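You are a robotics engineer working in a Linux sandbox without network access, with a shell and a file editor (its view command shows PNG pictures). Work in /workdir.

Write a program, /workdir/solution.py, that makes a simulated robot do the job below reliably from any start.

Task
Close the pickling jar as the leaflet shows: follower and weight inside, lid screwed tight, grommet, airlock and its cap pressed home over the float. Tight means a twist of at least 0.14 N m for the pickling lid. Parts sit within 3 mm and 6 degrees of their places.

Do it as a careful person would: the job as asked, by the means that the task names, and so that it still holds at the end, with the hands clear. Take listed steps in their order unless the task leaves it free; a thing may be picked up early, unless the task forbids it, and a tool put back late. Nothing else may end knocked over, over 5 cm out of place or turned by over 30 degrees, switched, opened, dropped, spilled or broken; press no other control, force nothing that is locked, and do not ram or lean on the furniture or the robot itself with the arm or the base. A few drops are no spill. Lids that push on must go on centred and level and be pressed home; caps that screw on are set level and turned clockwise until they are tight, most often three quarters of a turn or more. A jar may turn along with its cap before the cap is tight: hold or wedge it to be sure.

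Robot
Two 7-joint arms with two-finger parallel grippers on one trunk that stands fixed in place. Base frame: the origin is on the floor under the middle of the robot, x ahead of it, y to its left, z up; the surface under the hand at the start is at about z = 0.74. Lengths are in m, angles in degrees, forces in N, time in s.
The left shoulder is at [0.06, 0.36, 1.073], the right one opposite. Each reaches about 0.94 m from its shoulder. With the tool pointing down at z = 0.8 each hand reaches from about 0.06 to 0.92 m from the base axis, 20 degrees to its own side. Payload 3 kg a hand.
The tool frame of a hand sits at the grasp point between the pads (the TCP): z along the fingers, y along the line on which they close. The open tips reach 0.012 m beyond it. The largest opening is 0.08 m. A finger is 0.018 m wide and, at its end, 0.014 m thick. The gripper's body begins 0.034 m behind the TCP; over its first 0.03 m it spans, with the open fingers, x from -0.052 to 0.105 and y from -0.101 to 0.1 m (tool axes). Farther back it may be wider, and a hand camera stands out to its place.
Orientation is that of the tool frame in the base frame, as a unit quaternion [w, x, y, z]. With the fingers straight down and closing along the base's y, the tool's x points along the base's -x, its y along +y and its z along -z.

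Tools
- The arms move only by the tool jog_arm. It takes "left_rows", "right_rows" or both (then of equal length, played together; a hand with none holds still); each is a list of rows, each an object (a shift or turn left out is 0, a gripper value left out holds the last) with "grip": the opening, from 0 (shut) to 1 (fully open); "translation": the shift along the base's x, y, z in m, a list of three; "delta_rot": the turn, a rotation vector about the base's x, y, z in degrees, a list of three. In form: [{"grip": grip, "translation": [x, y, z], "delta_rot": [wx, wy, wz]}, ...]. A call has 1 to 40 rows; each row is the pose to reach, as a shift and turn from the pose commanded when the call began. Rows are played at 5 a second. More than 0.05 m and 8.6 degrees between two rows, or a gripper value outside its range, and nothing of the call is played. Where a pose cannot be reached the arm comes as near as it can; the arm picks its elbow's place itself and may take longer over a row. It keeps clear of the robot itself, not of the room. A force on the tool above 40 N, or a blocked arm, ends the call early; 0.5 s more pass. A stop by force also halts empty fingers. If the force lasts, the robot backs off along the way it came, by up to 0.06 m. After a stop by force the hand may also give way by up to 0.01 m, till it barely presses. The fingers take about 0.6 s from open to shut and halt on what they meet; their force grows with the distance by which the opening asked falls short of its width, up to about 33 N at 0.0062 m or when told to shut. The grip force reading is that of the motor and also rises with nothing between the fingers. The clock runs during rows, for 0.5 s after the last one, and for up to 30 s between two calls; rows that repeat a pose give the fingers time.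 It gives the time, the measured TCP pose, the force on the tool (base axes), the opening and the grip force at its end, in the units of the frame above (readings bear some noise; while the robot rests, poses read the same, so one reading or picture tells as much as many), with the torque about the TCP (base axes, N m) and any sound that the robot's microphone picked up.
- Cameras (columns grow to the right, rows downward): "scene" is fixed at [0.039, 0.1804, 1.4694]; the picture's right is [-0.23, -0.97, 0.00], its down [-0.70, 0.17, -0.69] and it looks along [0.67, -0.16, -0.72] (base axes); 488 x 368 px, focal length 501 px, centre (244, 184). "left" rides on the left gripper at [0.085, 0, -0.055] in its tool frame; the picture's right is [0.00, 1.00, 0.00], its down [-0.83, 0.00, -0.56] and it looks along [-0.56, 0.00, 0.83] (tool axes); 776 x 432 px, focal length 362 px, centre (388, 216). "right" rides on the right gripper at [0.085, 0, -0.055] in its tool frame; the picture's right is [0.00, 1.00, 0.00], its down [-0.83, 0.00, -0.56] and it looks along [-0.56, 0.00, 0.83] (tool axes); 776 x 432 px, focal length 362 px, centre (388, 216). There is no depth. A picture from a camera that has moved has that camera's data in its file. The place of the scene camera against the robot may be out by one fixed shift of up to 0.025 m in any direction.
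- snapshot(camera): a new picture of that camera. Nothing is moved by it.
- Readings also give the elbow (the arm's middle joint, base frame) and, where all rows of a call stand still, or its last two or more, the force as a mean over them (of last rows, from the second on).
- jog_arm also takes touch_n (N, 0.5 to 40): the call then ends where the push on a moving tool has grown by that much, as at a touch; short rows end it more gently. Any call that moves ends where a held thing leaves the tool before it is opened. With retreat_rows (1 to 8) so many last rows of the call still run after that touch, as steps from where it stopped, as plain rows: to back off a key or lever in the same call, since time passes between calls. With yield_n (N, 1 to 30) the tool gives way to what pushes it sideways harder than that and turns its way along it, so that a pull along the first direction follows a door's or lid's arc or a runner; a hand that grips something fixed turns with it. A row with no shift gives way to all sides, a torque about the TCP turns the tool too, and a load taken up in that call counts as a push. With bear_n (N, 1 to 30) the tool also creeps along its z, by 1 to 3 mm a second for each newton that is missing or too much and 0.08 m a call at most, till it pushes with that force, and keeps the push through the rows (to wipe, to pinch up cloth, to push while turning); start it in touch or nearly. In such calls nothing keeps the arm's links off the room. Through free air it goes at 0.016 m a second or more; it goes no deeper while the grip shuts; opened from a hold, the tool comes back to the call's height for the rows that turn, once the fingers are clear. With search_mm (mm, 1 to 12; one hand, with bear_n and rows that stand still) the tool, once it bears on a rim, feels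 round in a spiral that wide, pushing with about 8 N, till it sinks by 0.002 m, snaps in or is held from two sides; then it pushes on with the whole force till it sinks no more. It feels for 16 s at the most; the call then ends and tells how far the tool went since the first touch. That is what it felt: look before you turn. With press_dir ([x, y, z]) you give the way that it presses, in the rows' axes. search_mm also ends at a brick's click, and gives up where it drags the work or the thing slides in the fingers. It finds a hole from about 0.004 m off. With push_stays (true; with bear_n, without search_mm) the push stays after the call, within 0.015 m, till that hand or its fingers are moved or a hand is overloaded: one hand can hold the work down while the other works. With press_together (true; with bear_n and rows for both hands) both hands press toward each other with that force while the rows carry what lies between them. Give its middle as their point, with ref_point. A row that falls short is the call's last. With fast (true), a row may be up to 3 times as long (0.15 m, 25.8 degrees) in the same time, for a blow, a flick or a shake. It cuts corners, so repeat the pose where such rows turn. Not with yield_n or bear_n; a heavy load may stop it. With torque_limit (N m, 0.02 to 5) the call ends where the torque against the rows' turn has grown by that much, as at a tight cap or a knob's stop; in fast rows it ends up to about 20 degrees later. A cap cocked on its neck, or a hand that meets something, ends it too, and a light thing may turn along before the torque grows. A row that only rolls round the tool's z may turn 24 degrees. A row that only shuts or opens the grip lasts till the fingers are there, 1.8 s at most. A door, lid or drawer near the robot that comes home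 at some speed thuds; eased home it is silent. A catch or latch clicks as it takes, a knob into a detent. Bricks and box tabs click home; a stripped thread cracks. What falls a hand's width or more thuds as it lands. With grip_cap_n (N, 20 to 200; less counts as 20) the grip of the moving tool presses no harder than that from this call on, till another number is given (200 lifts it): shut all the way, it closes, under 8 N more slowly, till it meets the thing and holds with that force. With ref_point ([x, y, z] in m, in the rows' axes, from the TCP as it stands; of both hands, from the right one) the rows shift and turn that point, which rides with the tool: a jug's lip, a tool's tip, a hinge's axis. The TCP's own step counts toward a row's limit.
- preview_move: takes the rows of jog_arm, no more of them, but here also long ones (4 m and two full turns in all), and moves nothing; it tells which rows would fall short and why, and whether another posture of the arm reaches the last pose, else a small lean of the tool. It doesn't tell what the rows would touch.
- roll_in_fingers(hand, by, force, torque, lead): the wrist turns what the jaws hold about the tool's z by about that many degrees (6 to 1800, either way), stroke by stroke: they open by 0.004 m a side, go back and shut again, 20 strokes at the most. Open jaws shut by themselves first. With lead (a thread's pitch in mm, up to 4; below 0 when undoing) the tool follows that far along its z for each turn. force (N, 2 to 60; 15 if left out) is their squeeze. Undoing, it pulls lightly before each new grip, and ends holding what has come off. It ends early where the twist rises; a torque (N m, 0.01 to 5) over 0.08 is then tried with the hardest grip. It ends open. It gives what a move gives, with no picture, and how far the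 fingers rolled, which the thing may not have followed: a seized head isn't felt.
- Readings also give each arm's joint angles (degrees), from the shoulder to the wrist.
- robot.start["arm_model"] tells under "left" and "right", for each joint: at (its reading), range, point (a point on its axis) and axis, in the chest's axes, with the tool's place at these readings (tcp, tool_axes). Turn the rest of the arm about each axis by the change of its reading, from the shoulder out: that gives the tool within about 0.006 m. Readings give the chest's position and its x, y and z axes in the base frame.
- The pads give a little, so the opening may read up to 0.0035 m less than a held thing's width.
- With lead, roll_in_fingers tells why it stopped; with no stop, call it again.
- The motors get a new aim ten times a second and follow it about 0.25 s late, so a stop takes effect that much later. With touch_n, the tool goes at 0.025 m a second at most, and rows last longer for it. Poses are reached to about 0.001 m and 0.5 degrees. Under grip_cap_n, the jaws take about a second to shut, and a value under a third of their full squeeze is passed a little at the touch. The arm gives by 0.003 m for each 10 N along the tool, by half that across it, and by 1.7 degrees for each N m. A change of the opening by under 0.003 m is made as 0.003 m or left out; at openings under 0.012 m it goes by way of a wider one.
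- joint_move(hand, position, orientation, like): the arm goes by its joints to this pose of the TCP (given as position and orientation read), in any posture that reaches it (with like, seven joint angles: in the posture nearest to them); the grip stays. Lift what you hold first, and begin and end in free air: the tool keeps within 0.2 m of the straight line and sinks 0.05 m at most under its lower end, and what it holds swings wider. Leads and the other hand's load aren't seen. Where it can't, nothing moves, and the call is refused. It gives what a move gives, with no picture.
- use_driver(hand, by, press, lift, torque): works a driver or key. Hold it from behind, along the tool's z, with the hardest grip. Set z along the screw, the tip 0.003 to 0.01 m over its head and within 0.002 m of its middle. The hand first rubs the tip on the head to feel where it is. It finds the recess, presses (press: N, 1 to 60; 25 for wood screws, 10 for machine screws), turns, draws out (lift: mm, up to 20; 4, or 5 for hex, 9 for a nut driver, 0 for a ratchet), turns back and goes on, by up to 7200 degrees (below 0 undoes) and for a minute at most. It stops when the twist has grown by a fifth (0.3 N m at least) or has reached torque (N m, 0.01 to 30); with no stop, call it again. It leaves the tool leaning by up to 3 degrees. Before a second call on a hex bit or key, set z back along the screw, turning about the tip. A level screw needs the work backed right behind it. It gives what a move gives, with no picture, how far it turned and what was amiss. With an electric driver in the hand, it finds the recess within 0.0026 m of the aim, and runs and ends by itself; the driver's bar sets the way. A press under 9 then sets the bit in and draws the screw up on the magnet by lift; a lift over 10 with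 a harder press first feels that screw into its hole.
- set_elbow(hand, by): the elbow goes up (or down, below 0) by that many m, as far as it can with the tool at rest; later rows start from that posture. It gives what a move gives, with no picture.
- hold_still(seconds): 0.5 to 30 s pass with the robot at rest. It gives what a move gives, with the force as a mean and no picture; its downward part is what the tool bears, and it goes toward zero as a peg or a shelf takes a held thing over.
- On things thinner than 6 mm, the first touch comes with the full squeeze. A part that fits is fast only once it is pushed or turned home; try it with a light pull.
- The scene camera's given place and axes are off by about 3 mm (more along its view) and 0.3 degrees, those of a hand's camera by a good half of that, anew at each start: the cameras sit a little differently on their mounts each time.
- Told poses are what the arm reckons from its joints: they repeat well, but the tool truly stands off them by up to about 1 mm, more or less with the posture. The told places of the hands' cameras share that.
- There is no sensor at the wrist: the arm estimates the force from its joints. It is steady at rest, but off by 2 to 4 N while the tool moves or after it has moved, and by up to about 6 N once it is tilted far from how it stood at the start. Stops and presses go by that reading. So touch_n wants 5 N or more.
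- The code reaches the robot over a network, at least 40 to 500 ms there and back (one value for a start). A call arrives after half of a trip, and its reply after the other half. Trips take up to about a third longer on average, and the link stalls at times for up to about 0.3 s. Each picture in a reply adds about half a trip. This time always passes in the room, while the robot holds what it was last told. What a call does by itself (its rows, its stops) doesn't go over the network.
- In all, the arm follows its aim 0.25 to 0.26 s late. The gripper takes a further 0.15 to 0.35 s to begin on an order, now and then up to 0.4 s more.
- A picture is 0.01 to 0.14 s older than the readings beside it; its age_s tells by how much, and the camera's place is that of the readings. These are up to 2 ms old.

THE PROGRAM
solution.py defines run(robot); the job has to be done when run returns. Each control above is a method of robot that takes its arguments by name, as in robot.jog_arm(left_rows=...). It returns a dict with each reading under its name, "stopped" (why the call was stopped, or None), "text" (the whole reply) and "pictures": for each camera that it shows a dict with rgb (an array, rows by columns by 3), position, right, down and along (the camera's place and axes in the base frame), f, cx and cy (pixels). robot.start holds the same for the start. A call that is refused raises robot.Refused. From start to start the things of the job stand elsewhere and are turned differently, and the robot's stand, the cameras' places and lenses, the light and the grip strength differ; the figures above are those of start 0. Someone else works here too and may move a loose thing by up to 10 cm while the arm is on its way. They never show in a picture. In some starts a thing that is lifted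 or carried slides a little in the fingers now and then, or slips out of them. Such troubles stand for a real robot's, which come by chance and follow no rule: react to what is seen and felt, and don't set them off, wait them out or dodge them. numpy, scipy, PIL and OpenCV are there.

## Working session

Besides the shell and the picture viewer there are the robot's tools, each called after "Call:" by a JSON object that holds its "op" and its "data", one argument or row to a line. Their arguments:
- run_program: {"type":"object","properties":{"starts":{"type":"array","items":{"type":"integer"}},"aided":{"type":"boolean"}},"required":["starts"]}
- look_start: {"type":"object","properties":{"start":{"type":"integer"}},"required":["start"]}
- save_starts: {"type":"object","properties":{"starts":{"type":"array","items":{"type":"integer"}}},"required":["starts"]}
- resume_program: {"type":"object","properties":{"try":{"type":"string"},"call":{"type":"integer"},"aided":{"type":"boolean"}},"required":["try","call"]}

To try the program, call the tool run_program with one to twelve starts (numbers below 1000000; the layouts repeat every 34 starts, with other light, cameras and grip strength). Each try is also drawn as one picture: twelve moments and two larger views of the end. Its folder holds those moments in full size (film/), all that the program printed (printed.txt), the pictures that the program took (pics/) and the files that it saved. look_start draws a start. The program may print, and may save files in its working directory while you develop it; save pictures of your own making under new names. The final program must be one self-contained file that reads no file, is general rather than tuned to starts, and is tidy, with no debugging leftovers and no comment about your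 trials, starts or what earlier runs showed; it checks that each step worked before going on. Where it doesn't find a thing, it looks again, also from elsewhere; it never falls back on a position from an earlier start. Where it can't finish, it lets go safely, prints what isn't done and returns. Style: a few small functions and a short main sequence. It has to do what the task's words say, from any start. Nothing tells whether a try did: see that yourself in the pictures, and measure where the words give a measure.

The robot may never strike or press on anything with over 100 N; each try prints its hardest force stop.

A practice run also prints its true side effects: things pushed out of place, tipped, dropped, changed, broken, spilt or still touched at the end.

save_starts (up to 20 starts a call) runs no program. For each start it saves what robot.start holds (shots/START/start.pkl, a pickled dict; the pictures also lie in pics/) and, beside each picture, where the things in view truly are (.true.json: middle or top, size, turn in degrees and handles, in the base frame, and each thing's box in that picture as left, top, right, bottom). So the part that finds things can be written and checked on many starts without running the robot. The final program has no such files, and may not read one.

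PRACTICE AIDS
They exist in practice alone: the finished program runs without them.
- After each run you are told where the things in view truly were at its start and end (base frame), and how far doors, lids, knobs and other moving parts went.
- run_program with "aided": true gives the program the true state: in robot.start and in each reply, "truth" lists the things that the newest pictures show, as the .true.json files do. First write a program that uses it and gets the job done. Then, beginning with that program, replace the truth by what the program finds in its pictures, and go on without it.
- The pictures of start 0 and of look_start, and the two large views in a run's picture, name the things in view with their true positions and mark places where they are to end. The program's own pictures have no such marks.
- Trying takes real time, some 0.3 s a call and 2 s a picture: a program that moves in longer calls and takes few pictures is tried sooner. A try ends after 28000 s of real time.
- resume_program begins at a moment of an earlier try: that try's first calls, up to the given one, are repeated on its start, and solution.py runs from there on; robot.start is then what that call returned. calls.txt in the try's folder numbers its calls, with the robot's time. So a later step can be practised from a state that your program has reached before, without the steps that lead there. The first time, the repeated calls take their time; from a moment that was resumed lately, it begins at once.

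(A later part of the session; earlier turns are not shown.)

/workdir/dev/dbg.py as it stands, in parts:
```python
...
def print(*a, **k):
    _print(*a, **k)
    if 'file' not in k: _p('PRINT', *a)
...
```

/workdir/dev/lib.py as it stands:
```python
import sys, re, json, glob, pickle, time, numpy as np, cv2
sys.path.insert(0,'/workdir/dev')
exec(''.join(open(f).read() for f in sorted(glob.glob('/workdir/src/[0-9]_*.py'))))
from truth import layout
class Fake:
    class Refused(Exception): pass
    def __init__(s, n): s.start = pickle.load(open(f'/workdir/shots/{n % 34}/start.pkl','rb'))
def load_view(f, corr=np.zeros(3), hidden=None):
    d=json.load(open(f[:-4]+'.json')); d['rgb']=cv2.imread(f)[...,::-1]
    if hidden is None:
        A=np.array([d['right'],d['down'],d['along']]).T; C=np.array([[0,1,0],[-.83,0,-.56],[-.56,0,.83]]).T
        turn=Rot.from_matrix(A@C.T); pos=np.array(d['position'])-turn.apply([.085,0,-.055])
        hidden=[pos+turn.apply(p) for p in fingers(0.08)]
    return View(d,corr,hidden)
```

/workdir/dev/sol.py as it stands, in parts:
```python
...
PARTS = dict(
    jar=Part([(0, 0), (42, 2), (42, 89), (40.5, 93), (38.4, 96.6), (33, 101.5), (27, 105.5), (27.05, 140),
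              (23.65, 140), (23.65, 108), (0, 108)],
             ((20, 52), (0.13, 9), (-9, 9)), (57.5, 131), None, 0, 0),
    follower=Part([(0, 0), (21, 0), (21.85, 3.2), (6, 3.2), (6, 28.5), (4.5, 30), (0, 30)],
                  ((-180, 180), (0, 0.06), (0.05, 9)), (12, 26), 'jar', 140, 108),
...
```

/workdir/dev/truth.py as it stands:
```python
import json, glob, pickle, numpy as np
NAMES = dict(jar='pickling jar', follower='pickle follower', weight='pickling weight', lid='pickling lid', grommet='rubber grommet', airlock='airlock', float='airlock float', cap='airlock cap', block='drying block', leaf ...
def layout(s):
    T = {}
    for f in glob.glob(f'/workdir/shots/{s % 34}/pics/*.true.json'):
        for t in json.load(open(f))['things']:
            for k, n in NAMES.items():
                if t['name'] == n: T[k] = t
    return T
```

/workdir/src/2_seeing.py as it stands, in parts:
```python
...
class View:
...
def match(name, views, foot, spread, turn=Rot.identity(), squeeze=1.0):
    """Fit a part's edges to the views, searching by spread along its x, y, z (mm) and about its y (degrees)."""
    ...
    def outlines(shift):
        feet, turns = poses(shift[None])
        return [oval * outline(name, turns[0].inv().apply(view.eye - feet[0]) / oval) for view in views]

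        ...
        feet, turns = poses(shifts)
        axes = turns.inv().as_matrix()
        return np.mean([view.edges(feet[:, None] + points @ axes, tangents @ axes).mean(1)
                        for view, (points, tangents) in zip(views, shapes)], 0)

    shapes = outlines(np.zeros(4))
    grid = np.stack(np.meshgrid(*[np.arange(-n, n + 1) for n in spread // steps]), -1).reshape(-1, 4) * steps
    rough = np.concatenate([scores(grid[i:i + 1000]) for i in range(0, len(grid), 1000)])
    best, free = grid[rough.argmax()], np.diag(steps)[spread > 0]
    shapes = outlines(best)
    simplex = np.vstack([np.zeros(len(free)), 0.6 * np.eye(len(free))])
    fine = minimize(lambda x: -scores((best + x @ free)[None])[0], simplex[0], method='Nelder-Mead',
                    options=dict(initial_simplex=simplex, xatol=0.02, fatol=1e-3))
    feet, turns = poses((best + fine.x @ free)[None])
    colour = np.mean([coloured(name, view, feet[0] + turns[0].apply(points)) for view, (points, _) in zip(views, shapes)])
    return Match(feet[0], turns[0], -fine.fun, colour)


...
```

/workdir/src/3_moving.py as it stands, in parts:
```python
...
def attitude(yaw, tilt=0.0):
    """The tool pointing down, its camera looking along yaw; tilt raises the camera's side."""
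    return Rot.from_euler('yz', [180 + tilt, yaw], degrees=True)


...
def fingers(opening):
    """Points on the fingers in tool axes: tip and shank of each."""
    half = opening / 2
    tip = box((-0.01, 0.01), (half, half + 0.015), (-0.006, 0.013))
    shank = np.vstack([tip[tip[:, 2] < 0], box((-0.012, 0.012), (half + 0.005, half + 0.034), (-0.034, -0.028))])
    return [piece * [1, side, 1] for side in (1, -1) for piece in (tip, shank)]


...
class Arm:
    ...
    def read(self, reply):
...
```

```bash
cd /workdir; python3 - <<'P'
s=open('src/2_seeing.py').read()
s=s.replace('''    best, free = grid[rough.argmax()], np.diag(steps)[spread > 0]
    shapes = outlines(best)
    simplex = np.vstack([np.zeros(len(free)), 0.6 * np.eye(len(free))])
''','''    best, free = grid[rough.argmax()], np.diag(steps)[spread > 0]
    shapes = outlines(best)
    simplex = np.vstack([np.zeros(len(free)), 0.6 * np.eye(len(free))])
''')
open('src/2_seeing.py','w').write(s)
P
cat >> dev/lib.py <<'E'
def parse(run):
    """Per picture: file, context, correction, pose, and the matches logged after it."""
    pics=[f for f in sorted(glob.glob(run+'/pics/*.png'),key=lambda f:int(f.split('/')[-1].split('_')[0])) if not f.split('/')[-1].startswith('000')]
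    nums=lambda s: np.array(re.findall(r'-?\d+\.?\d*(?:e-?\d+)?',s),float)
    out=[]; ctx=''; corr={'l':np.zeros(3),'r':np.zeros(3)}; last=None
    for l in open(run+'/log.txt'):
        if l.startswith('>>'): ctx=l[3:].strip()
        elif ' snap' in l[:12]:
            if len(out)>=len(pics): break
            out.append(dict(f=pics[len(out)],ctx=ctx,corr=corr[last['side']].copy(),matches=[],**last))
        elif l.startswith('#') and ' yaw ' in l:
            last=dict(side=l.split()[2],pos=nums(re.search(r'\[(.*?)\]',l)[1]),yaw=float(re.search(r'yaw (\S+)',l)[1]),tilt=float(re.search(r'tilt (\S+?),',l)[1]),w=float(re.search(r' w (\S+)',l)[1]))
        elif 'correction' in l: corr[last['side']]=nums(l)/1000
        elif l.strip().startswith('match') and out and 'truth' in l:
            br=re.findall(r'\[([^\]]*)\]',l); out[-1]['matches'].append((l.split()[1],nums(br[0]),nums(br[0])-nums(br[2])/1000))
    return out
def view_of(p):
    turn=attitude(p['yaw'],p['tilt'])
    return load_view(p['f'],turn.apply(p['corr']),[p['pos']+turn.apply(x) for x in fingers(p['w'])])
E
cat > dev/t_base.py <<'E'
from lib import *
PARTS['combo']=PARTS['lid']._replace(profile=[(8,0),(30.7,0),(30,16.3),(12.2,16.3),(12,22.1),(13.05,22.1),(13.05,31),(12,32),(6,32),(4.5,30.5)])
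PARTS['rim']=PARTS['lid']._replace(profile=[(0,0),(30.7,0),(30,16.3),(0,16.3)])
for run in sys.argv[1:]:
    for p in parse(run):
        if p['ctx'] in ('line_up airlock','find_on_jar grommet'):
            t=[m for m in p['matches'] if m[0] in('lid','grommet')]
            if not t: continue
            xy=t[0][2][:2]; v=view_of(p); s=f"{run[5:]} {p['ctx'][:9]}"
            for n,z in (('lid',.867),('combo',.867),('rim',.867),('grommet',.881)):
                for play in (0,2):
                    m=match(n,[v],np.r_[xy,z],(4,4,play,0)); s+=f" | {n[:3]} {np.round((m.foot-np.r_[xy,z])*1000,1)[:2+(play>0)]}"+(f' {m.clarity:.2f}' if not play else '')
            print(re.sub(' +',' ',s))
E
python3 dev/t_base.py runs/034_start0 runs/017_start{0,5,8,10}
```

```text
034_start0 find_on_j | lid [0.5 0.4] 0.71 | lid [ 0.6 0.5 -0.4] | com [1.6 1.1] 1.09 | com [0.7 0.1 2.2] | rim [0.6 0.4] 0.95 | rim [ 0.7 0.5 -0.4] | gro [1.6 1.1] 1.49 | gro [1. 0.4 1.9]
034_start0 find_on_j | lid [0.6 0.1] 0.71 | lid [ 0.6 0.1 -0. ] | com [0.3 0.6] 1.18 | com [0.9 0.3 1.7] | rim [0.5 0.2] 0.95 | rim [0.5 0.2 0. ] | gro [0.3 0.8] 1.53 | gro [1.1 0.2 2.1]
034_start0 find_on_j | lid [0.7 0. ] 0.69 | lid [ 0.8 0.1 -0.7] | com [0.9 0.2] 1.27 | com [0.9 0.2 0. ] | rim [0.8 0.1] 0.98 | rim [ 0.9 0.2 -0.5] | gro [0.9 0.2] 1.55 | gro [ 0.4 -0.4 1.7]
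034_start0 find_on_j | lid [0.9 0.1] 0.70 | lid [1. 0.1 0.1] | com [0.7 0.4] 1.26 | com [0.8 0.3 0.4] | rim [0.8 0.2] 0.96 | rim [0.7 0.2 0.2] | gro [0.7 0.5] 1.55 | gro [ 1.4 -0.1 1.7]
034_start0 line_up a | lid [0.7 0.1] 0.72 | lid [1.3 0. 3.1] | com [0.6 0.1] 1.33 | com [ 0.9 -0.1 1.3] | rim [ 0.5 -0. ] 0.87 | rim [1. 0. 2.2] | gro [0.6 0.1] 1.60 | gro [ 1.4 -0.5 2.9]
017_start0 line_up a | lid [-6. 3.5] 0.59 | lid [-5.6 3.5 2.8] | com [-2.5 2. ] 0.90 | com [ 0.7 -0.7 12.4] | rim [ 4.6 -4.6] 0.51 | rim [-5.2 3.7 3.3] | gro [-2.6 2. ] 1.26 | gro [ 0.4 -0.6 11.4]
017_start5 line_up a | lid [-1.1 -0.9] 0.58 | lid [-0.8 -0.6 1.9] | com [-1. -1.2] 1.14 | com [-0.7 -0.9 1.4] | rim [-0.9 -1. ] 0.60 | rim [-0.8 -0.6 1.1] | gro [-1. -1.2] 1.44 | gro [-0.4 -0.8 2. ]
017_start10 line_up a | lid [ 0.5 -0.6] 0.60 | lid [ 0.6 -0.7 2.3] | com [ 0.3 -0.4] 1.19 | com [ 0.5 -0.8 1.2] | rim [ 0.5 -0.6] 0.71 | rim [ 0.5 -0.7 1.8] | gro [ 0.3 -0.4] 1.49 | gro [ 0.7 -1.7 3.5]
```

```bash
cd /workdir; tail -22 runs/034_start0/log.txt | cut -c1-420
```

```text
#531 snap 
     match lid x1 s9 [0.3992 0.0473 0.871 ] d [ 0.7 -0.7  1. ] lean 0.0 clar 0.72 col 0.68 | truth err [-0.8  0.3  4. ] tilt 0
#532 1001.8 r [0.3801, 0.0631, 1.0001] yaw 140.3 tilt -0.2,0.1 F [3.3, -1.5, -1.5] Tz -0.01 w 0.0797 g 0.0 
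#534 snap 
     match lid x1 s9 [0.4011 0.0472 0.8712] d [ 1.9 -0.   1.2] lean 0.0 clar 0.73 col 0.68 | truth err [1.1 0.2 4.2] tilt 0
     match airlock x2 s3 [0.3984 0.0454 0.8822] d [-2.6 -1.9 -2.8] lean 0.0 clar 0.21 col 0.00 | truth err [ 314.4 -434.6  898.2] tilt 90
     match airlock x2 s7 [0.3984 0.0454 0.8823] d [-2.6 -1.9 -8.7] lean 0.0 clar 0.21 col 0.00 | truth err [ 314.4 -434.6  898.3] tilt 90
!! TROUBLE find_on_jar the airlock is not to be seen
PRINT Trouble with the airlock: the airlock is not to be seen
>> recover
#535 1005.3 r [0.3803, 0.0632, 1.0001] yaw 140.0 tilt -0.3,0.1 F [2.9, -1.7, -1.3] Tz -0.01 w 0.0797 g 0.3 {'grip_cap_n': 200}
#536 1006.9 r [0.3803, 0.0629, 1.0351] yaw 140.0 tilt -0.3,0.1 F [1.2, -1.4, -2.0] Tz -0.21 w 0.0797 g 0.0 
#537 1007.9 r [0.3806, 0.0626, 1.0902] yaw 140.0 tilt -0.3,-0.1 F [3.2, -1.9, -2.4] Tz -0.2 w 0.0797 g 0.1 
#538 1012.4 r [0.2955, -0.2513, 1.2284] yaw 48.9 tilt -0.0,0.1 F [2.3, -1.3, -1.1] Tz -0.04 w 0.0797 g 0.1  the right forearm leant on something, up to 91 N hardest press of base, trunk or arm so far: 86 N stops so far: 1 stopped in row 14 (right hand): the arm was blocked; the commanded pose is now the measured one
!! TROUBLE recover the right hand met something on its way
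PRINT Trouble with the airlock: the right hand met something on its way
>> withdraw
#539 1013.4 r [0.2942, -0.2504, 1.2289] yaw 48.9 tilt -0.2,0.2 F [1.9, -1.9, -1.0] Tz -0.15 w 0.0797 g 0.0 {'grip_cap_n': 200} hardest press of base, trunk or arm so far: 86 N stops so far: 1
#540 1015.0 r [0.2937, -0.2505, 1.264] yaw 48.9 tilt -0.2,0.2 F [1.9, -0.5, -2.7] Tz -0.12 w 0.0797 g 0.0  hardest press of base, trunk or arm so far: 86 N stops so far: 1
#541 1017.0 r [0.2504, -0.4204, 1.3026] yaw -0.0 tilt -0.1,0.0 F [2.7, -0.5, -1.0] Tz -0.08 w 0.0797 g 0.1  hardest press of base, trunk or arm so far: 86 N stops so far: 1
PRINT Not done: airlock, float, cap
END {'jar': ([0.4, 0.047, 0.81], 0), 'follower': ([0.4, 0.048, 0.863], 0), 'weight': ([0.4, 0.048, 0.861], 0), 'float': ([0.612, -0.1, 0.755], 0), 'lid': ([0.4, 0.047, 0.878], 0), 'grommet': ([0.4, 0.047, 0.89], 0), 'airlock': ([0.084, 0.48, 0.017], 90), 'cap': ([0.617, 0.07, 0.746], 0), 'block': ([0.456, -0.108, 0.75], 0)}
```

```bash
cd /workdir; ls; wc -l src/*; cat mk.sh; cat src/1_facts.py src/2_seeing.py
```

```text
__pycache__
dev
mk.sh
pics
runs
shots
solution.py
src
src_old
start0
v
   79 src/1_facts.py
  182 src/2_seeing.py
  165 src/3_moving.py
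  200 src/4_bench.py
  256 src/5_job.py
  882 total
#!/bin/bash
cd /workdir; cat src/[0-9]_*.py > solution.py; [ "$1" = final ] || cat dev/dbg.py >> solution.py; python3 -m py_compile solution.py
"""Close the pickling jar: follower, weight, lid, grommet, airlock, float and cap, in the leaflet's order."""
import copy
from collections import namedtuple
from functools import cache
from itertools import product

import cv2
import numpy as np
from scipy.optimize import minimize
from scipy.spatial.transform import Rotation as Rot

TABLE = 0.74
TRAVEL = 1.03
UP = np.array([0.0, 0.0, 1.0])

# Every part is a solid of revolution; lengths in this table are in mm.
# profile: its (radius, height) corners. colour: ranges of hue, saturation and brightness against the table.
# grip: its width, and the height at which it is held. base: the part that it is lined up with.
# mouth, seat: the height of its foot over the table as it begins to go in, and when it is in place.
Part = namedtuple('Part', 'profile colour grip base mouth seat')
PARTS = dict(
    jar=Part([(0, 0), (42, 2), (42, 89), (40.5, 93), (38.4, 96.6), (33, 101.5), (27, 105.5), (27.05, 140),
              (23.65, 140), (23.65, 108), (0, 108)],
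             ((20, 52), (0.13, 9), (-9, 9)), (57.5, 131), None, 0, 0),
    follower=Part([(0, 0), (21, 0), (21.85, 3.2), (6, 3.2), (6, 28.5), (4.5, 30), (0, 30)],
                  ((-180, 180), (0, 0.06), (0.05, 9)), (12, 26), 'jar', 140, 108),
    weight=Part([(6.7, 0), (19, 0), (21, 2), (21, 16), (19, 18), (8.7, 18), (6.7, 16)],
                ((172, 195), (0.13, 9), (-9, 9)), (42, 16), 'follower', 140, 111.3),
    lid=Part([(8, 0), (30.7, 0), (30, 16.3), (12.2, 16.3), (12, 22.1), (8.7, 22.1), (8, 14)],
             ((152, 174), (0.13, 9), (-9, 0.1)), (62, 12), 'jar', 140, 127),
    grommet=Part([(4.5, 0), (7, 0), (8, 1), (8, 8), (13.05, 8), (13.05, 17), (12, 18), (6, 18), (4.5, 16.5)],
                 ((-52, -22), (0.42, 9), (-9, 9)), (26, 16), 'lid', 149, 141),
    airlock=Part([(0, 0), (4.5, 0), (4.5, 16.2), (17, 16.2), (17, 66), (14.5, 66), (14.5, 19), (4, 19), (4, 57),
                  (3, 58), (0, 58)],
                 ((115, 170), (0.045, 0.22), (0, 9)), (34, 54), 'lid', 159, 143),
    float=Part([(0, 0), (10.08, 0), (10.08, 29), (9, 30), (0, 30)],
               ((-100, -65), (0.45, 9), (-9, 9)), (20, 28), 'airlock', 209, 174),
    cap=Part([(0, 0), (20.5, 0), (20.5, 11.5), (19.5, 12.5), (0, 12.5)],
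             ((-18, 12), (0.45, 9), (-9, 9)), (41, 11), 'airlock', 209, 200))
ORDER = list(PARTS)
PUSH_FITS = ['grommet', 'airlock', 'cap']
BLOCK_RADIUS, BLOCK_HEIGHT, BLOCK_FLOOR = 0.043, 0.02, 0.004  # the block that the airlock stands in
LEAFLET_WIDTH, LEAFLET_HEIGHT, LEAFLET_LEAN = 0.42, 0.265, 30
TABLE_COLOUR = ((55, 85), (0.17, 0.34), (-9, 9))
PAPER_COLOUR = ((-180, 180), (0, 0.08), (-0.1, 9))

# The stretch of table that is searched, as a grid of cells.
CELL = 0.003
GRID = np.stack(np.meshgrid(np.arange(0.18, 1.06, CELL), np.arange(-0.5, 0.5, CELL), indexing='ij'), -1)


class Trouble(Exception):
    """A step did not work."""


def size(name):
    """A part's radius and height in m."""
    return np.max(PARTS[name].profile, 0) / 1000


def entry(name):
    """How far a part goes in, from the mouth to its seat."""
    return (PARTS[name].mouth - PARTS[name].seat) / 1000


def resting(name, xy):
    """The foot of a loose thing at this place on the table."""
    return np.array([*xy[:2], TABLE + (BLOCK_FLOOR if name == 'airlock' else 0)])


def apart(a, b):
    """The distance between places, seen from above."""
    return np.linalg.norm(a[..., :2] - b[..., :2], axis=-1)


def unit(vector):
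    return vector / np.linalg.norm(vector)


# ---------------------------------------------------------------- seeing

def sample(image, pixels):
    """The image's values at an array of (column, row) places; zero outside it."""
    flat = np.float32(pixels).reshape(-1, pixels.shape[-2], 2)
    return cv2.remap(image, flat, None, cv2.INTER_LINEAR).reshape(*pixels.shape[:-1], *image.shape[2:])


class View:
    """A hand camera's picture, with its colours and edges."""

    def __init__(self, picture, correction, hidden):
        self.eye = np.array(picture['position'], float) + correction
        self.axes = np.array([picture[key] for key in ('right', 'down', 'along')], float).T
        self.focal, self.centre = picture['f'], np.array([picture['cx'], picture['cy']]) - 0.5
        rgb = cv2.GaussianBlur(np.float32(picture['rgb']), (0, 0), 0.7)
        lab = cv2.cvtColor(rgb / 255, cv2.COLOR_RGB2Lab)
        gx, gy = (cv2.Scharr(lab, -1, dx, 1 - dx, scale=1 / 32) for dx in (1, 0))
        self.gradients = np.dstack([(gx * gx).sum(2), (gx * gy).sum(2), (gy * gy).sum(2)])
        # The purple table serves as the reference for white balance and brightness.
        r, g, b = np.moveaxis(np.log(rgb + 8), -1, 0)
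        tones = np.dstack([r - g, b - g, (r + g + b) / 3])
        purple = (b - g > 0.1) & (r - g > 0) & (b - r > 0.04)
        table = np.median(tones[purple], 0) if purple.mean() > 0.03 else np.array([0.1, 0.21, 4.8])
        u, v, self.light = np.moveaxis(tones - table + [0.09, 0.23, 0], -1, 0)
        self.hue, self.saturation = np.degrees(np.arctan2(v, u)), np.hypot(u, v)
        self.open = np.ones(g.shape, np.float32)
        for points in hidden:
            cv2.fillConvexPoly(self.open, self.hull(points), 0)

    def project(self, points):
        local = (points - self.eye) @ self.axes
        return self.centre + self.focal * local[..., :2] / np.maximum(local[..., 2:], 1e-3)

    def hull(self, points):
        return cv2.convexHull(np.int32(self.project(points).round()))

    def mask(self, colour):
        (h0, h1), (s0, s1), (l0, l1) = colour
        return self.open * (((self.hue - h0) % 360 <= h1 - h0) & (s0 <= self.saturation) & (self.saturation <= s1)
                            & (l0 <= self.light) & (self.light <= l1))

    def plan(self, image, height):
        """The image as it lies on the search grid at this height."""
        return sample(image, self.project(np.dstack([GRID, np.full(GRID.shape[:2], height)])))

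    def edges(self, points, tangents):
        """How clearly an edge runs through each point along its tangent."""
        at = self.project(points)
        way = self.project(points + 1e-4 * tangents) - at
        u, v = np.moveaxis(way / (np.linalg.norm(way, axis=-1, keepdims=True) + 1e-9), -1, 0)
        xx, xy, yy = np.moveaxis(sample(self.gradients, at), -1, 0)
        across = np.maximum(v * v * xx - 2 * u * v * xy + u * u * yy, 0)
        return np.log1p(across / (1 + 4 * np.maximum(xx + yy - across, 0))) / 2


def share(views, colour, height):
    """Per grid cell at this height: the share of the views that show this colour there."""
    seen = sum(view.plan(view.open, height) for view in views)
    return sum(view.plan(view.mask(colour), height) for view in views) / np.maximum(seen, 1)


def peak(score):
    return GRID[np.unravel_index(score.argmax(), score.shape)], score.max()


def zone_mean(image, zone):
    return cv2.filter2D(image, -1, np.float32(zone) / zone.sum(), borderType=cv2.BORDER_CONSTANT)


def ring_mean(image, inner, outer):
    k = np.arange(-int(outer / CELL) - 1, int(outer / CELL) + 2) * CELL
    radius = np.hypot(k, k[:, None])
    return zone_mean(image, (inner <= radius) & (radius <= outer))


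def spot(name, views, level, allowed):
    """Where the colour of a part with its foot at this level fills a disc of its size best, and how well."""
    radius, height = size(name)
    colour = share(views, PARTS[name].colour, level + (0.003 if name == 'follower' else 0.75 * height))
    score = ring_mean(colour, 0, 0.85 * radius) - 1.5 * ring_mean(colour, radius + 0.006, radius + 0.016)
    return peak(cv2.GaussianBlur(score, (0, 0), 1) * allowed)


def find_table(views):
    """Per grid cell: how far it lies inside the table's edge."""
    bare = cv2.erode(np.uint8(share(views, TABLE_COLOUR, TABLE) > 0.5), np.ones((5, 5)))
    patches, _ = cv2.findContours(bare, cv2.RETR_EXTERNAL, cv2.CHAIN_APPROX_SIMPLE)
    if not patches:
        raise Trouble('the table is not to be seen')
    top = cv2.fillConvexPoly(np.zeros_like(bare), cv2.convexHull(max(patches, key=cv2.contourArea)), 1)
    return cv2.distanceTransform(np.pad(top, 1), cv2.DIST_L2, 3)[1:-1, 1:-1] * CELL


def find_leaflet(views):
    """The middle of the leaflet's lower edge and the way that it faces, or None."""
    paper, table = share(views, PAPER_COLOUR, TABLE), share(views, TABLE_COLOUR, TABLE)
    k = np.arange(-85, 86) * CELL
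    leaflet, best = None, 0.3
    for angle in np.radians(np.arange(0, 360, 2)):
        ahead = k[:, None] * np.cos(angle) + k * np.sin(angle)
        aside = abs(k[:, None] * np.sin(angle) - k * np.cos(angle)) - LEAFLET_WIDTH / 2
        strip = abs(ahead + 0.012) < 0.012
        zones = (paper, strip & (aside < 0)), (table, (abs(ahead - 0.012) < 0.012) & (aside < 0)), \
            (table + 0.2, strip & (abs(aside - 0.015) < 0.015))
        score = np.prod([zone_mean(image, zone) for image, zone in zones], 0)
        if score.max() > best:
            edge, best = peak(score)
            leaflet = edge, np.array([np.cos(angle), np.sin(angle)])
    return leaflet


def outline(name, eye):
    """Points on a part's edges that can be seen from eye, and their tangents; all in the part's own axes."""
    corners = np.array(PARTS[name].profile) / 1000
    points, tangents = [], []
    for (r0, z0), (r, z), (r1, z1) in zip(np.roll(corners, 1, 0), corners, np.roll(corners, -1, 0)):
        if r > 0 and abs(np.angle(complex(r1 - r, z1 - z) / complex(r - r0, z - z0), deg=True)) > 40:
            a = np.linspace(0, 2 * np.pi, int(30 + 2500 * r), endpoint=False)
            points.append(np.c_[r * np.cos(a), r * np.sin(a), np.full(len(a), z)])
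            tangents.append(np.c_[-np.sin(a), np.cos(a), np.zeros(len(a))])
        grazing = (r - (r1 - r) / (z1 - z) * (z - eye[2])) / np.hypot(*eye[:2]) if z1 > z + 0.003 else 2
        if abs(grazing) < 1:
            for a in np.arctan2(eye[1], eye[0]) + np.arccos(grazing) * np.array([1, -1]):
                low, high = np.array([[r * np.cos(a), r * np.sin(a), z], [r1 * np.cos(a), r1 * np.sin(a), z1]])
                points.append(np.linspace(low, high, int((z1 - z) / 0.002) + 2)[1:-1])
                tangents.append(np.tile((high - low) / np.linalg.norm(high - low), (len(points[-1]), 1)))
    points, tangents = np.vstack(points), np.vstack(tangents)
    solid = cv2.erode(cv2.fillPoly(np.zeros((1500, 500), np.uint8), [np.int32(corners * 1e4)], 1), np.ones((5, 5)))
    rays = (eye - points) / np.linalg.norm(eye - points, axis=1, keepdims=True)
    x, y, z = np.moveaxis(points[:, None] + rays[:, None] * np.arange(0.001, 0.12, 0.001)[:, None], -1, 0)
    seen = ~sample(solid, np.dstack([np.hypot(x, y), z]) * 1e4).any(1)
    return np.array([points[seen], tangents[seen]])


Match = namedtuple('Match', 'foot turn clarity colour')


def match(name, views, foot, spread, turn=Rot.identity(), squeeze=1.0):
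    """Fit a part's edges to the views, searching by spread along its x, y, z (mm) and about its y (degrees)."""
    spread, pivot = np.array(spread, float), UP * PARTS[name].grip[1] / 1000
    pixel = 1000 * min(np.linalg.norm(view.eye - foot - pivot) / view.focal for view in views)
    steps, oval = np.array([1.5 * pixel, 1.5 * pixel, 2.5 * pixel, 3]), np.array([squeeze ** -0.3, squeeze, 1])

    def poses(shifts):
        turns = turn * Rot.from_euler('y', shifts[:, 3:], degrees=True)
        return foot + turn.apply(shifts[:, :3] / 1000 + pivot) - turns.apply(pivot), turns

    def outlines(shift):
        feet, turns = poses(shift[None])
        return [oval * outline(name, turns[0].inv().apply(view.eye - feet[0]) / oval) for view in views]

    def scores(shifts):
        feet, turns = poses(shifts)
        axes = turns.inv().as_matrix()
        return np.mean([view.edges(feet[:, None] + points @ axes, tangents @ axes).mean(1)
                        for view, (points, tangents) in zip(views, shapes)], 0)

    shapes = outlines(np.zeros(4))
    grid = np.stack(np.meshgrid(*[np.arange(-n, n + 1) for n in spread // steps]), -1).reshape(-1, 4) * steps
    rough = np.concatenate([scores(grid[i:i + 1000]) for i in range(0, len(grid), 1000)])
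    best, free = grid[rough.argmax()], np.diag(steps)[spread > 0]
    shapes = outlines(best)
    simplex = np.vstack([np.zeros(len(free)), 0.6 * np.eye(len(free))])
    fine = minimize(lambda x: -scores((best + x @ free)[None])[0], simplex[0], method='Nelder-Mead',
                    options=dict(initial_simplex=simplex, xatol=0.02, fatol=1e-3))
    feet, turns = poses((best + fine.x @ free)[None])
    colour = np.mean([coloured(name, view, feet[0] + turns[0].apply(points)) for view, (points, _) in zip(views, shapes)])
    return Match(feet[0], turns[0], -fine.fun, colour)


def likeliest(usual, other):
    """Of two fits the usual one, unless the other is clearly better."""
    return other if other.clarity > usual.clarity + 0.15 else usual


def coloured(name, view, points):
    """The share of the picture round these points that has the part's colour."""
    inside = cv2.fillConvexPoly(np.zeros_like(view.open), view.hull(points), 1)
    return (inside * view.mask(PARTS[name].colour)).sum() / max((inside * view.open).sum(), 1)
```

```bash
cd /workdir; cat src/3_moving.py
```

```text
# ---------------------------------------------------------------- moving

def attitude(yaw, tilt=0.0):
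    """The tool pointing down, its camera looking along yaw; tilt raises the camera's side."""
    return Rot.from_euler('yz', [180 + tilt, yaw], degrees=True)


def box(x, y, z, step=0.012):
    sides = [np.linspace(low, high, int((high - low) / step) + 2) for low, high in (x, y, z)]
    return np.stack(np.meshgrid(*sides), -1).reshape(-1, 3)


@cache
def fingers(opening):
    """Points on the fingers in tool axes: tip and shank of each."""
    half = opening / 2
    tip = box((-0.01, 0.01), (half, half + 0.015), (-0.006, 0.013))
    shank = np.vstack([tip[tip[:, 2] < 0], box((-0.012, 0.012), (half + 0.005, half + 0.034), (-0.034, -0.028))])
    return [piece * [1, side, 1] for side in (1, -1) for piece in (tip, shank)]


PAD, TIP = 0.0035, 0.0125  # the pads' middle and the finger tips, beyond the TCP
HAND = np.vstack([box((-0.023, 0.023), (-0.104, 0.104), (-0.045, -0.034)),
                  box((-0.034, 0.034), (-0.104, 0.104), (-0.125, -0.07), 0.02),
                  box((-0.054, -0.03), (-0.015, 0.015), (-0.082, -0.044), 0.02),
                  box((0.074, 0.112), (-0.015, 0.015), (-0.084, -0.047), 0.02)])
UPPER_ARM, FOREARM, STRETCH = 0.327, 0.393, 0.717

# A thing in the fingers: its foot in tool axes, the tool's tilt that sets it upright, and where it came from.
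Hold = namedtuple('Hold', 'name offset tilt origin')


class Arm:
    """One arm: its readings, its moves and its camera."""

    def __init__(self, robot, side):
        start, model = robot.start, robot.start['arm_model'][side]
        self.robot, self.side = robot, side
        self.shoulder = np.array(start['chest position']) + np.array(model['point'][1]) @ start['chest axes']
        self.sense = np.sign(model['axis'][6][2])
        self.rolls = np.sort(self.sense * np.array(model['range'][6])) + [20, -20]
        self.sideways = 90 * np.sign(self.rolls.sum())
        self.correction, self.calibrated, self.hold, self.snaps = np.zeros(3), False, None, 0
        self.read(start)

    def bearing(self, point):
        return np.degrees(np.arctan2(point[1] - self.shoulder[1], point[0] - self.shoulder[0]))

    def read(self, reply):
        self.pos, self.twist = np.array(reply[self.side + '_position']), reply[self.side + '_wrist_torque'][2]
        self.width = reply[self.side + '_width']
        self.turn = Rot.from_quat(np.roll(reply[self.side + '_orientation'], -1))
        x, y, _ = self.turn.as_matrix().T
        wound = self.bearing(self.pos) + self.sense * reply[self.side + '_joint angles'][6]
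        self.yaw = wound + (np.degrees(np.arctan2(-y[0], y[1])) - wound + 180) % 360 - 180
        self.tilt = np.degrees(np.arcsin(x[2]))

    def ask(self, control, **arguments):
        """Call the robot. Keeps count of the push fits that are heard to snap home or to pop apart."""
        try:
            reply = getattr(self.robot, control)(**arguments)
        except self.robot.Refused as refusal:
            raise Trouble(refusal) from refusal
        if control != 'snapshot':
            self.read(reply)
        heard = reply.get('heard') or ''
        self.snaps += heard.count('snap') - heard.count('pop')
        if self.hold and 'left the tool' in (reply.get('stopped') or ''):
            name, self.hold = self.hold.name, None
            raise Trouble(f'the {name} slipped out of the fingers')
        return reply

    def jog(self, rows, **options):
        """Play rows. Returns why they were stopped, if they were."""
        return self.ask('jog_arm', **{self.side + '_rows': rows}, **options)['stopped']

    def move(self, pos, yaw=None, tilt=None, opening=None, step=0.03, dwell=0, **options):
        """Go straight to a pose. Returns why the move was stopped, if it was."""
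        begin = np.array([self.yaw, self.tilt])
        turn = np.array([0 if yaw is None else yaw - self.yaw, 0 if tilt is None else tilt - self.tilt])
        shift = np.array(pos) - self.pos
        count = int(max(np.linalg.norm(shift) / step, np.linalg.norm(turn) / 7.5)) + 1
        if count + dwell > 40:
            return (self.move(self.pos + shift / 2, *(begin + turn / 2), opening, step, **options)
                    or self.move(pos, *(begin + turn), opening, step, dwell, **options))
        grip = {} if opening is None else {'grip': min(opening / 0.08, 1.0)}
        rows = [{'translation': list(t * shift), **grip,
                 'delta_rot': list((attitude(*(begin + t * turn)) * self.turn.inv()).as_rotvec(degrees=True))}
                for t in np.arange(1, count + 1) / count]
        return self.jog(rows + rows[-1:] * dwell, **options)

    def go(self, *pose, **options):
        """A move that must not meet anything."""
        if self.move(*pose, **options):
            raise Trouble(f'the {self.side} hand met something on its way')

    def rise(self, height, **options):
        if self.pos[2] < height - 0.005:
            self.go([*self.pos[:2], height], **options)

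    def travel(self, pos, yaw, tilt=0.0, opening=None):
        """Go up, across and warily down to a pose. A short way above the jar's height needs no climb."""
        short = apart(pos, self.pos) < 0.06 and min(pos[2], self.pos[2]) > TABLE + size('jar')[1]
        height = max(pos[2], self.pos[2] if short else TRAVEL)
        self.rise(height)
        self.go([*pos[:2], height], yaw, tilt, opening)
        if pos[2] < height - 0.002:
            self.go(pos, yaw, tilt, step=0.02, touch_n=15)

    def lower(self, pos, yaw, tilt, approach=0.012):
        """Come down in shrinking steps, each of which takes out the error of the last. True if it got there."""
        for height in (approach, 0.5 * approach, 0.2 * approach, 0):
            if self.move(pos + UP * height, yaw, tilt, step=0.005, touch_n=7):
                return False
        return np.linalg.norm(self.pos - pos) < 0.004

    def park(self):
        home = self.shoulder + [0.19, 0.06 * np.sign(self.shoulder[1]), 0.23]
        if np.linalg.norm(self.pos - home) > 0.02:
            self.rise(TRAVEL + 0.06)
            self.go(home, 0, 0)

    def grip(self, opening, force=200):
        self.jog([{'grip': min(opening / 0.08, 1.0)}] * 2, grip_cap_n=force)

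    def let_go(self):
        self.hold = None
        self.grip(self.width + 0.014)
        self.rise(self.pos[2] + 0.035, step=0.008)

    def placing(self, foot, yaw):
        """The pose in which the held thing stands upright at this foot."""
        return foot - attitude(yaw, self.hold.tilt).apply(self.hold.offset), yaw, self.hold.tilt

    def look(self):
        self.ask('hold_still', seconds=0.5)
        picture = self.ask('snapshot', camera=self.side)['pictures'][self.side]
        hidden = [self.pos + self.turn.apply(piece) for piece in fingers(self.width)]
        return View(picture, self.turn.apply(self.correction), hidden)

    def joints(self, pos, along):
        """The wrist and the raised elbow for a tool that points along this way."""
        hub, elbow = pos - 0.207 * along, self.shoulder
        for _ in range(2):
            wrist = hub + 0.088 * unit(elbow - hub - along * ((elbow - hub) @ along))
            way, span = unit(self.shoulder - wrist), np.linalg.norm(self.shoulder - wrist)
            ahead = min((FOREARM ** 2 - UPPER_ARM ** 2 + span ** 2) / (2 * span), FOREARM)
            elbow = wrist + ahead * way + unit(UP - way * way[2]) * np.sqrt(FOREARM ** 2 - ahead ** 2)
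        return wrist, elbow

    def slack(self, pos, along=-UP):
        """How much farther the arm could stretch, at this pose and on the way down to it."""
        wrists = [self.joints(np.array([*pos[:2], z]), along)[0] for z in (pos[2], TRAVEL)]
        return STRETCH - np.linalg.norm(wrists - self.shoulder, axis=1).max()

    def balls(self, pos, along):
        """Middles and radii of balls that fill the wrist and the forearm, which bulge on the inner side."""
        wrist, elbow = self.joints(pos, along)
        back = unit(elbow - wrist)
        inner = unit(np.cross(back, along)) * np.sign(self.shoulder[1])
        middles = [pos - 0.15 * along, pos - 0.207 * along, wrist + 0.04 * inner, wrist + 0.08 * inner,
                   wrist + 0.06 * back + 0.085 * inner, wrist + 0.12 * back + 0.085 * inner]
        return np.vstack([middles, np.linspace(wrist, elbow, 9)]), np.r_[0.05, 0.05, 0.06, 0.06, 0.045, 0.045, [0.065] * 9]
```

```bash
cd /workdir; cat src/4_bench.py
```

```text
# ---------------------------------------------------------------- knowing where things are, and planning

ROOM = 0.005  # the room that a hand should have on all sides
TILTS = (0, 12, 20, 25, 30, 38, -12, -20)
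STATIONS = ([((0.40, 0.02, 1.2), -15, 10), ((0.42, 0.04, 1.2), -90, 22), ((0.64, 0.02, 1.17), -90, 22),
             ((0.62, 0.15, 1.17), -140, 15)],
            [((0.45, -0.1, 1.15), -110, 30), ((0.7, 0.15, 1.12), -60, 15), ((0.45, 0.2, 1.15), -30, 20)])
VIVID_FIRST = ('float', 'cap', 'grommet', 'lid', 'weight', 'jar', 'airlock', 'follower')

Grasp = namedtuple('Grasp', 'gap arm yaw tilt')


def opening_for(name):
    return PARTS[name].grip[0] / 1000 + 0.016


def grasp_point(name, foot, yaw, tilt):
    """The TCP for holding an upright thing; a tilted pad is raised by what its corner dips."""
    dip = 0.009 * (np.cos(np.radians(tilt)) + abs(np.sin(np.radians(tilt))) - 1)
    return foot + UP * (PARTS[name].grip[1] / 1000 + dip) - attitude(yaw, tilt).apply(UP * PAD)


class Bench:
    """The table as last seen: the feet of the jar and of the loose parts, the leaflet, and what is on the jar."""

    def __init__(self, robot):
        self.arms = [Arm(robot, 'left'), Arm(robot, 'right')]
        self.arm, self.stack, self.feet = self.arms[0], ['jar'], {}
        self.leaflet = self.block = self.inland = None

    def use(self, arm):
        """Give the table to this arm."""
        for other in self.arms:
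            if other is not arm:
                other.park()
        self.arm = arm
        return arm

    def seat(self, name):
        return self.feet['jar'] + UP * PARTS[name].seat / 1000

    def snaps(self):
        return sum(arm.snaps for arm in self.arms)

    def survey(self):
        """Look over the whole table, from more places if something is missing."""
        held = {arm.hold.name: arm.hold.origin for arm in self.arms if arm.hold}
        wanted = [name for name in VIVID_FIRST if name not in self.stack[1:] and name not in held]
        arm, views = self.use(self.arms[0]), []
        arm.rise(TRAVEL + 0.06)
        for stations in STATIONS:
            for station in stations:
                arm.go(*station, opening=None if arm.hold else 0.08)
                views.append(arm.look())
            self.inland, self.leaflet, self.feet = find_table(views), find_leaflet(views) or self.leaflet, dict(held)
            if all([self.locate(name, views) for name in wanted]) and self.leaflet:
                break
        if 'airlock' in self.feet and 'airlock' not in held:
            self.block = resting('block', self.feet['airlock'])
        if 'jar' not in self.feet:
            raise Trouble('the jar is not to be seen')

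    def locate(self, name, views, near=None):
        """Find a thing anywhere, or close to a foot, and note its place. The jar may be known by its lid."""
        lidded = name == 'jar' and 'weight' in self.stack and 'lid' not in self.feet
        for mark, lift, play in [('lid', PARTS['lid'].seat / 1000 + 0.003, 4)] * lidded + [(name, 0, 0)]:
            foot, search, clear = near, 9, 0.48
            if near is None:
                xy, score = spot(mark, views, TABLE + lift, self.vacant())
                foot, search, clear = resting(name, xy), 22 if mark == 'jar' else 9, 0.35 if score > 0.35 else np.inf
            seen = match(mark, views, foot + UP * lift, (search, search, play, 0))
            if seen.clarity > clear and seen.colour > 0.15:
                self.feet[name] = np.array([*seen.foot[:2], foot[2]])
                return True
        return False

    def vacant(self):
        """The grid cells on which nothing is known to stand."""
        taken = [apart(GRID, foot) < size(name)[0] + 0.005 for name, foot in self.feet.items()]
        return ~np.any([*taken, self.leaflet_gap(np.dstack([GRID, np.full(GRID.shape[:2], TABLE)])) < 0.005], 0)

    def leaflet_gap(self, points):
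        if not self.leaflet:
            return np.ones(points.shape[:-1])
        edge, facing = self.leaflet
        offset, height, lean = points[..., :2] - edge, points[..., 2] - TABLE, np.radians(LEAFLET_LEAN)
        return np.max([offset @ facing * np.cos(lean) + height * np.sin(lean), height - LEAFLET_HEIGHT,
                       abs(offset @ [-facing[1], facing[0]]) - LEAFLET_WIDTH / 2], 0)

    def columns(self, name):
        """All but the named thing as upright cylinders: foot, radius, height."""
        things = [(foot, *size(other)) for other, foot in self.feet.items() if other not in (name, *self.stack)]
        if name != 'jar':
            things += [(self.feet['jar'], 0.042, 0.1), (self.feet['jar'], 0.028, 0.14)]
            things += [(self.seat(other), *size(other)) for other in self.stack[1:]]
        return things + ([] if self.block is None else [(self.block, BLOCK_RADIUS, BLOCK_HEIGHT)])

    def room(self, name, foot):
        """The room round a thing's own body at this foot."""
        gaps = [apart(foot, base) - radius for base, radius, _ in self.columns(name)]
        return min(self.leaflet_gap(foot), *gaps) - size(name)[0]

    def gap(self, name, foot, arm, yaw, tilt):
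        """The least room round the hand and arm as they hold the thing there; below 0 if that can't be."""
        pos, turn = grasp_point(name, foot, yaw, tilt), attitude(yaw, tilt)
        slack = arm.slack(pos, turn.apply(UP))
        if slack < 0:
            return slack
        hand = pos + turn.apply(np.vstack([HAND, *fingers(opening_for(name))]))
        balls, radii = arm.balls(pos, turn.apply(UP))
        points, gaps = np.vstack([hand, balls]), []
        for base, radius, height in self.columns(name):
            out, over = apart(points, base) - radius, points[:, 2] - base[2] - height
            gaps.append(np.where((out > 0) & (over > 0), np.hypot(out, over), np.maximum(out, over)))
        gaps = np.min([*gaps, self.leaflet_gap(points)], 0) - np.r_[np.zeros(len(hand)), radii]
        return min(slack, gaps.min(), hand[:len(HAND), 2].min() - TABLE)

    def grasps(self, name, foot, arms, tilts=(0,)):
        for tilt, arm in product(tilts, arms):
            for yaw in arm.bearing(foot) + np.arange(*arm.rolls, 9):
                yield Grasp(self.gap(name, foot, arm, yaw, tilt), arm, yaw, tilt)

    def best_grasp(self, name, arms, tilts=(0,)):
        """The roomiest grasp; of like ones that with the arm in use, and with the least roll and tilt."""
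        def merit(grasp):
            roll = grasp.yaw - grasp.arm.bearing(self.feet[name])
            return (min(grasp.gap, 0.015) + 0.02 * min(grasp.gap, 0.04) + 0.003 * grasp.arm.calibrated
                    - 1e-5 * abs(roll) - 1e-4 * abs(grasp.tilt))
        return max(self.grasps(name, self.feet[name], arms, tilts), key=merit)

    def reaching(self, room):
        """The arms that can work over the jar with the tool upright and with this much reach to spare."""
        return [arm for arm in self.arms if arm.slack(self.seat('lid')) > room]

    def builders(self):
        """The arms to work over the jar with, the readiest first."""
        arms = self.reaching(ROOM) or self.reaching(0)
        if not arms:
            raise Trouble('the jar is out of reach')
        return sorted(arms, key=lambda arm: (not arm.calibrated, arm is not self.arm))

    def imagine(self, **changes):
        other = copy.copy(self)
        vars(other).update(changes)
        return other

    def hindrance(self, name, room=ROOM):
        """At a thing's turn: 0 if it can be used where it stands, 1 if it has to be moved first, else 2."""
        then = self.imagine(stack=ORDER[:max(ORDER.index(name), 1)])

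        def fits(arms, tilts):
            return any(grasp.gap > room for grasp in then.grasps(name, self.feet[name], arms, tilts))

        if self.reaching(room) if name == 'jar' else fits(self.reaching(ROOM), (0,)):
            return 0
        return 1 if name != 'airlock' and fits(self.arms, TILTS) else 2

    def places(self, name, origin):
        """The free places for a thing, from its origin outward."""
        if name == 'airlock':
            return [resting(name, self.block)]
        cells = np.vstack([origin[:2], GRID[::5, ::5][self.inland[::5, ::5] > size(name)[0] + 0.03]])
        cells = cells[np.argsort(apart(cells, origin))][:150 if name == 'jar' else None]
        return (resting(name, xy) for xy in cells if self.room(name, resting(name, xy)) > 2 * ROOM)

    def landing(self, name, foot, arm, yaw, tilt):
        """The yaw nearest to this one at which the arm can leave the thing at this foot, or None."""
        options = [grasp.yaw for grasp in self.grasps(name, foot, [arm], [tilt]) if grasp.gap > ROOM]
        end = min(options, key=lambda option: abs(option - yaw), default=None)
        if name == 'jar' and options:  # it is carried just over the table
            path = zip(np.linspace(self.feet[name], foot, 8)[1:], np.linspace(yaw, end, 8)[1:])
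            if any(min(self.room(name, at), self.gap(name, at, arm, turn, tilt)) < ROOM for at, turn in path):
                return None
        return end

    def plan_shift(self, target, room):
        """A move that eases the target and hinders nothing else: the thing, its grasp, its new foot and yaw."""
        level = self.hindrance(target)
        if not level:
            return None
        levels = {name: self.hindrance(name) for name in self.feet}
        for name in sorted(self.feet, key=lambda name: apart(self.feet[name], self.feet[target]) + (name == 'jar')):
            if not self.worth_moving(name, target, level, room):
                continue
            grasp = self.best_grasp(name, self.arms, TILTS)
            for foot in self.places(name, self.feet[name]) if grasp.gap > ROOM else ():
                moved = self.imagine(feet={**self.feet, name: foot})
                if moved.hindrance(target, room) < level:
                    yaw = self.landing(name, foot, *grasp[1:])
                    if yaw is not None and all(moved.hindrance(other) <= levels[other] for other in levels):
                        return name, grasp, foot, yaw
        return None

    def worth_moving(self, name, target, level, room):
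        if name == 'jar':
            return 'grommet' not in self.stack and (target == 'jar' or level == 2)
        without = self.imagine(feet={other: foot for other, foot in self.feet.items() if other != name})
        return name != 'airlock' and (name == target or without.hindrance(target, room) < level)
```

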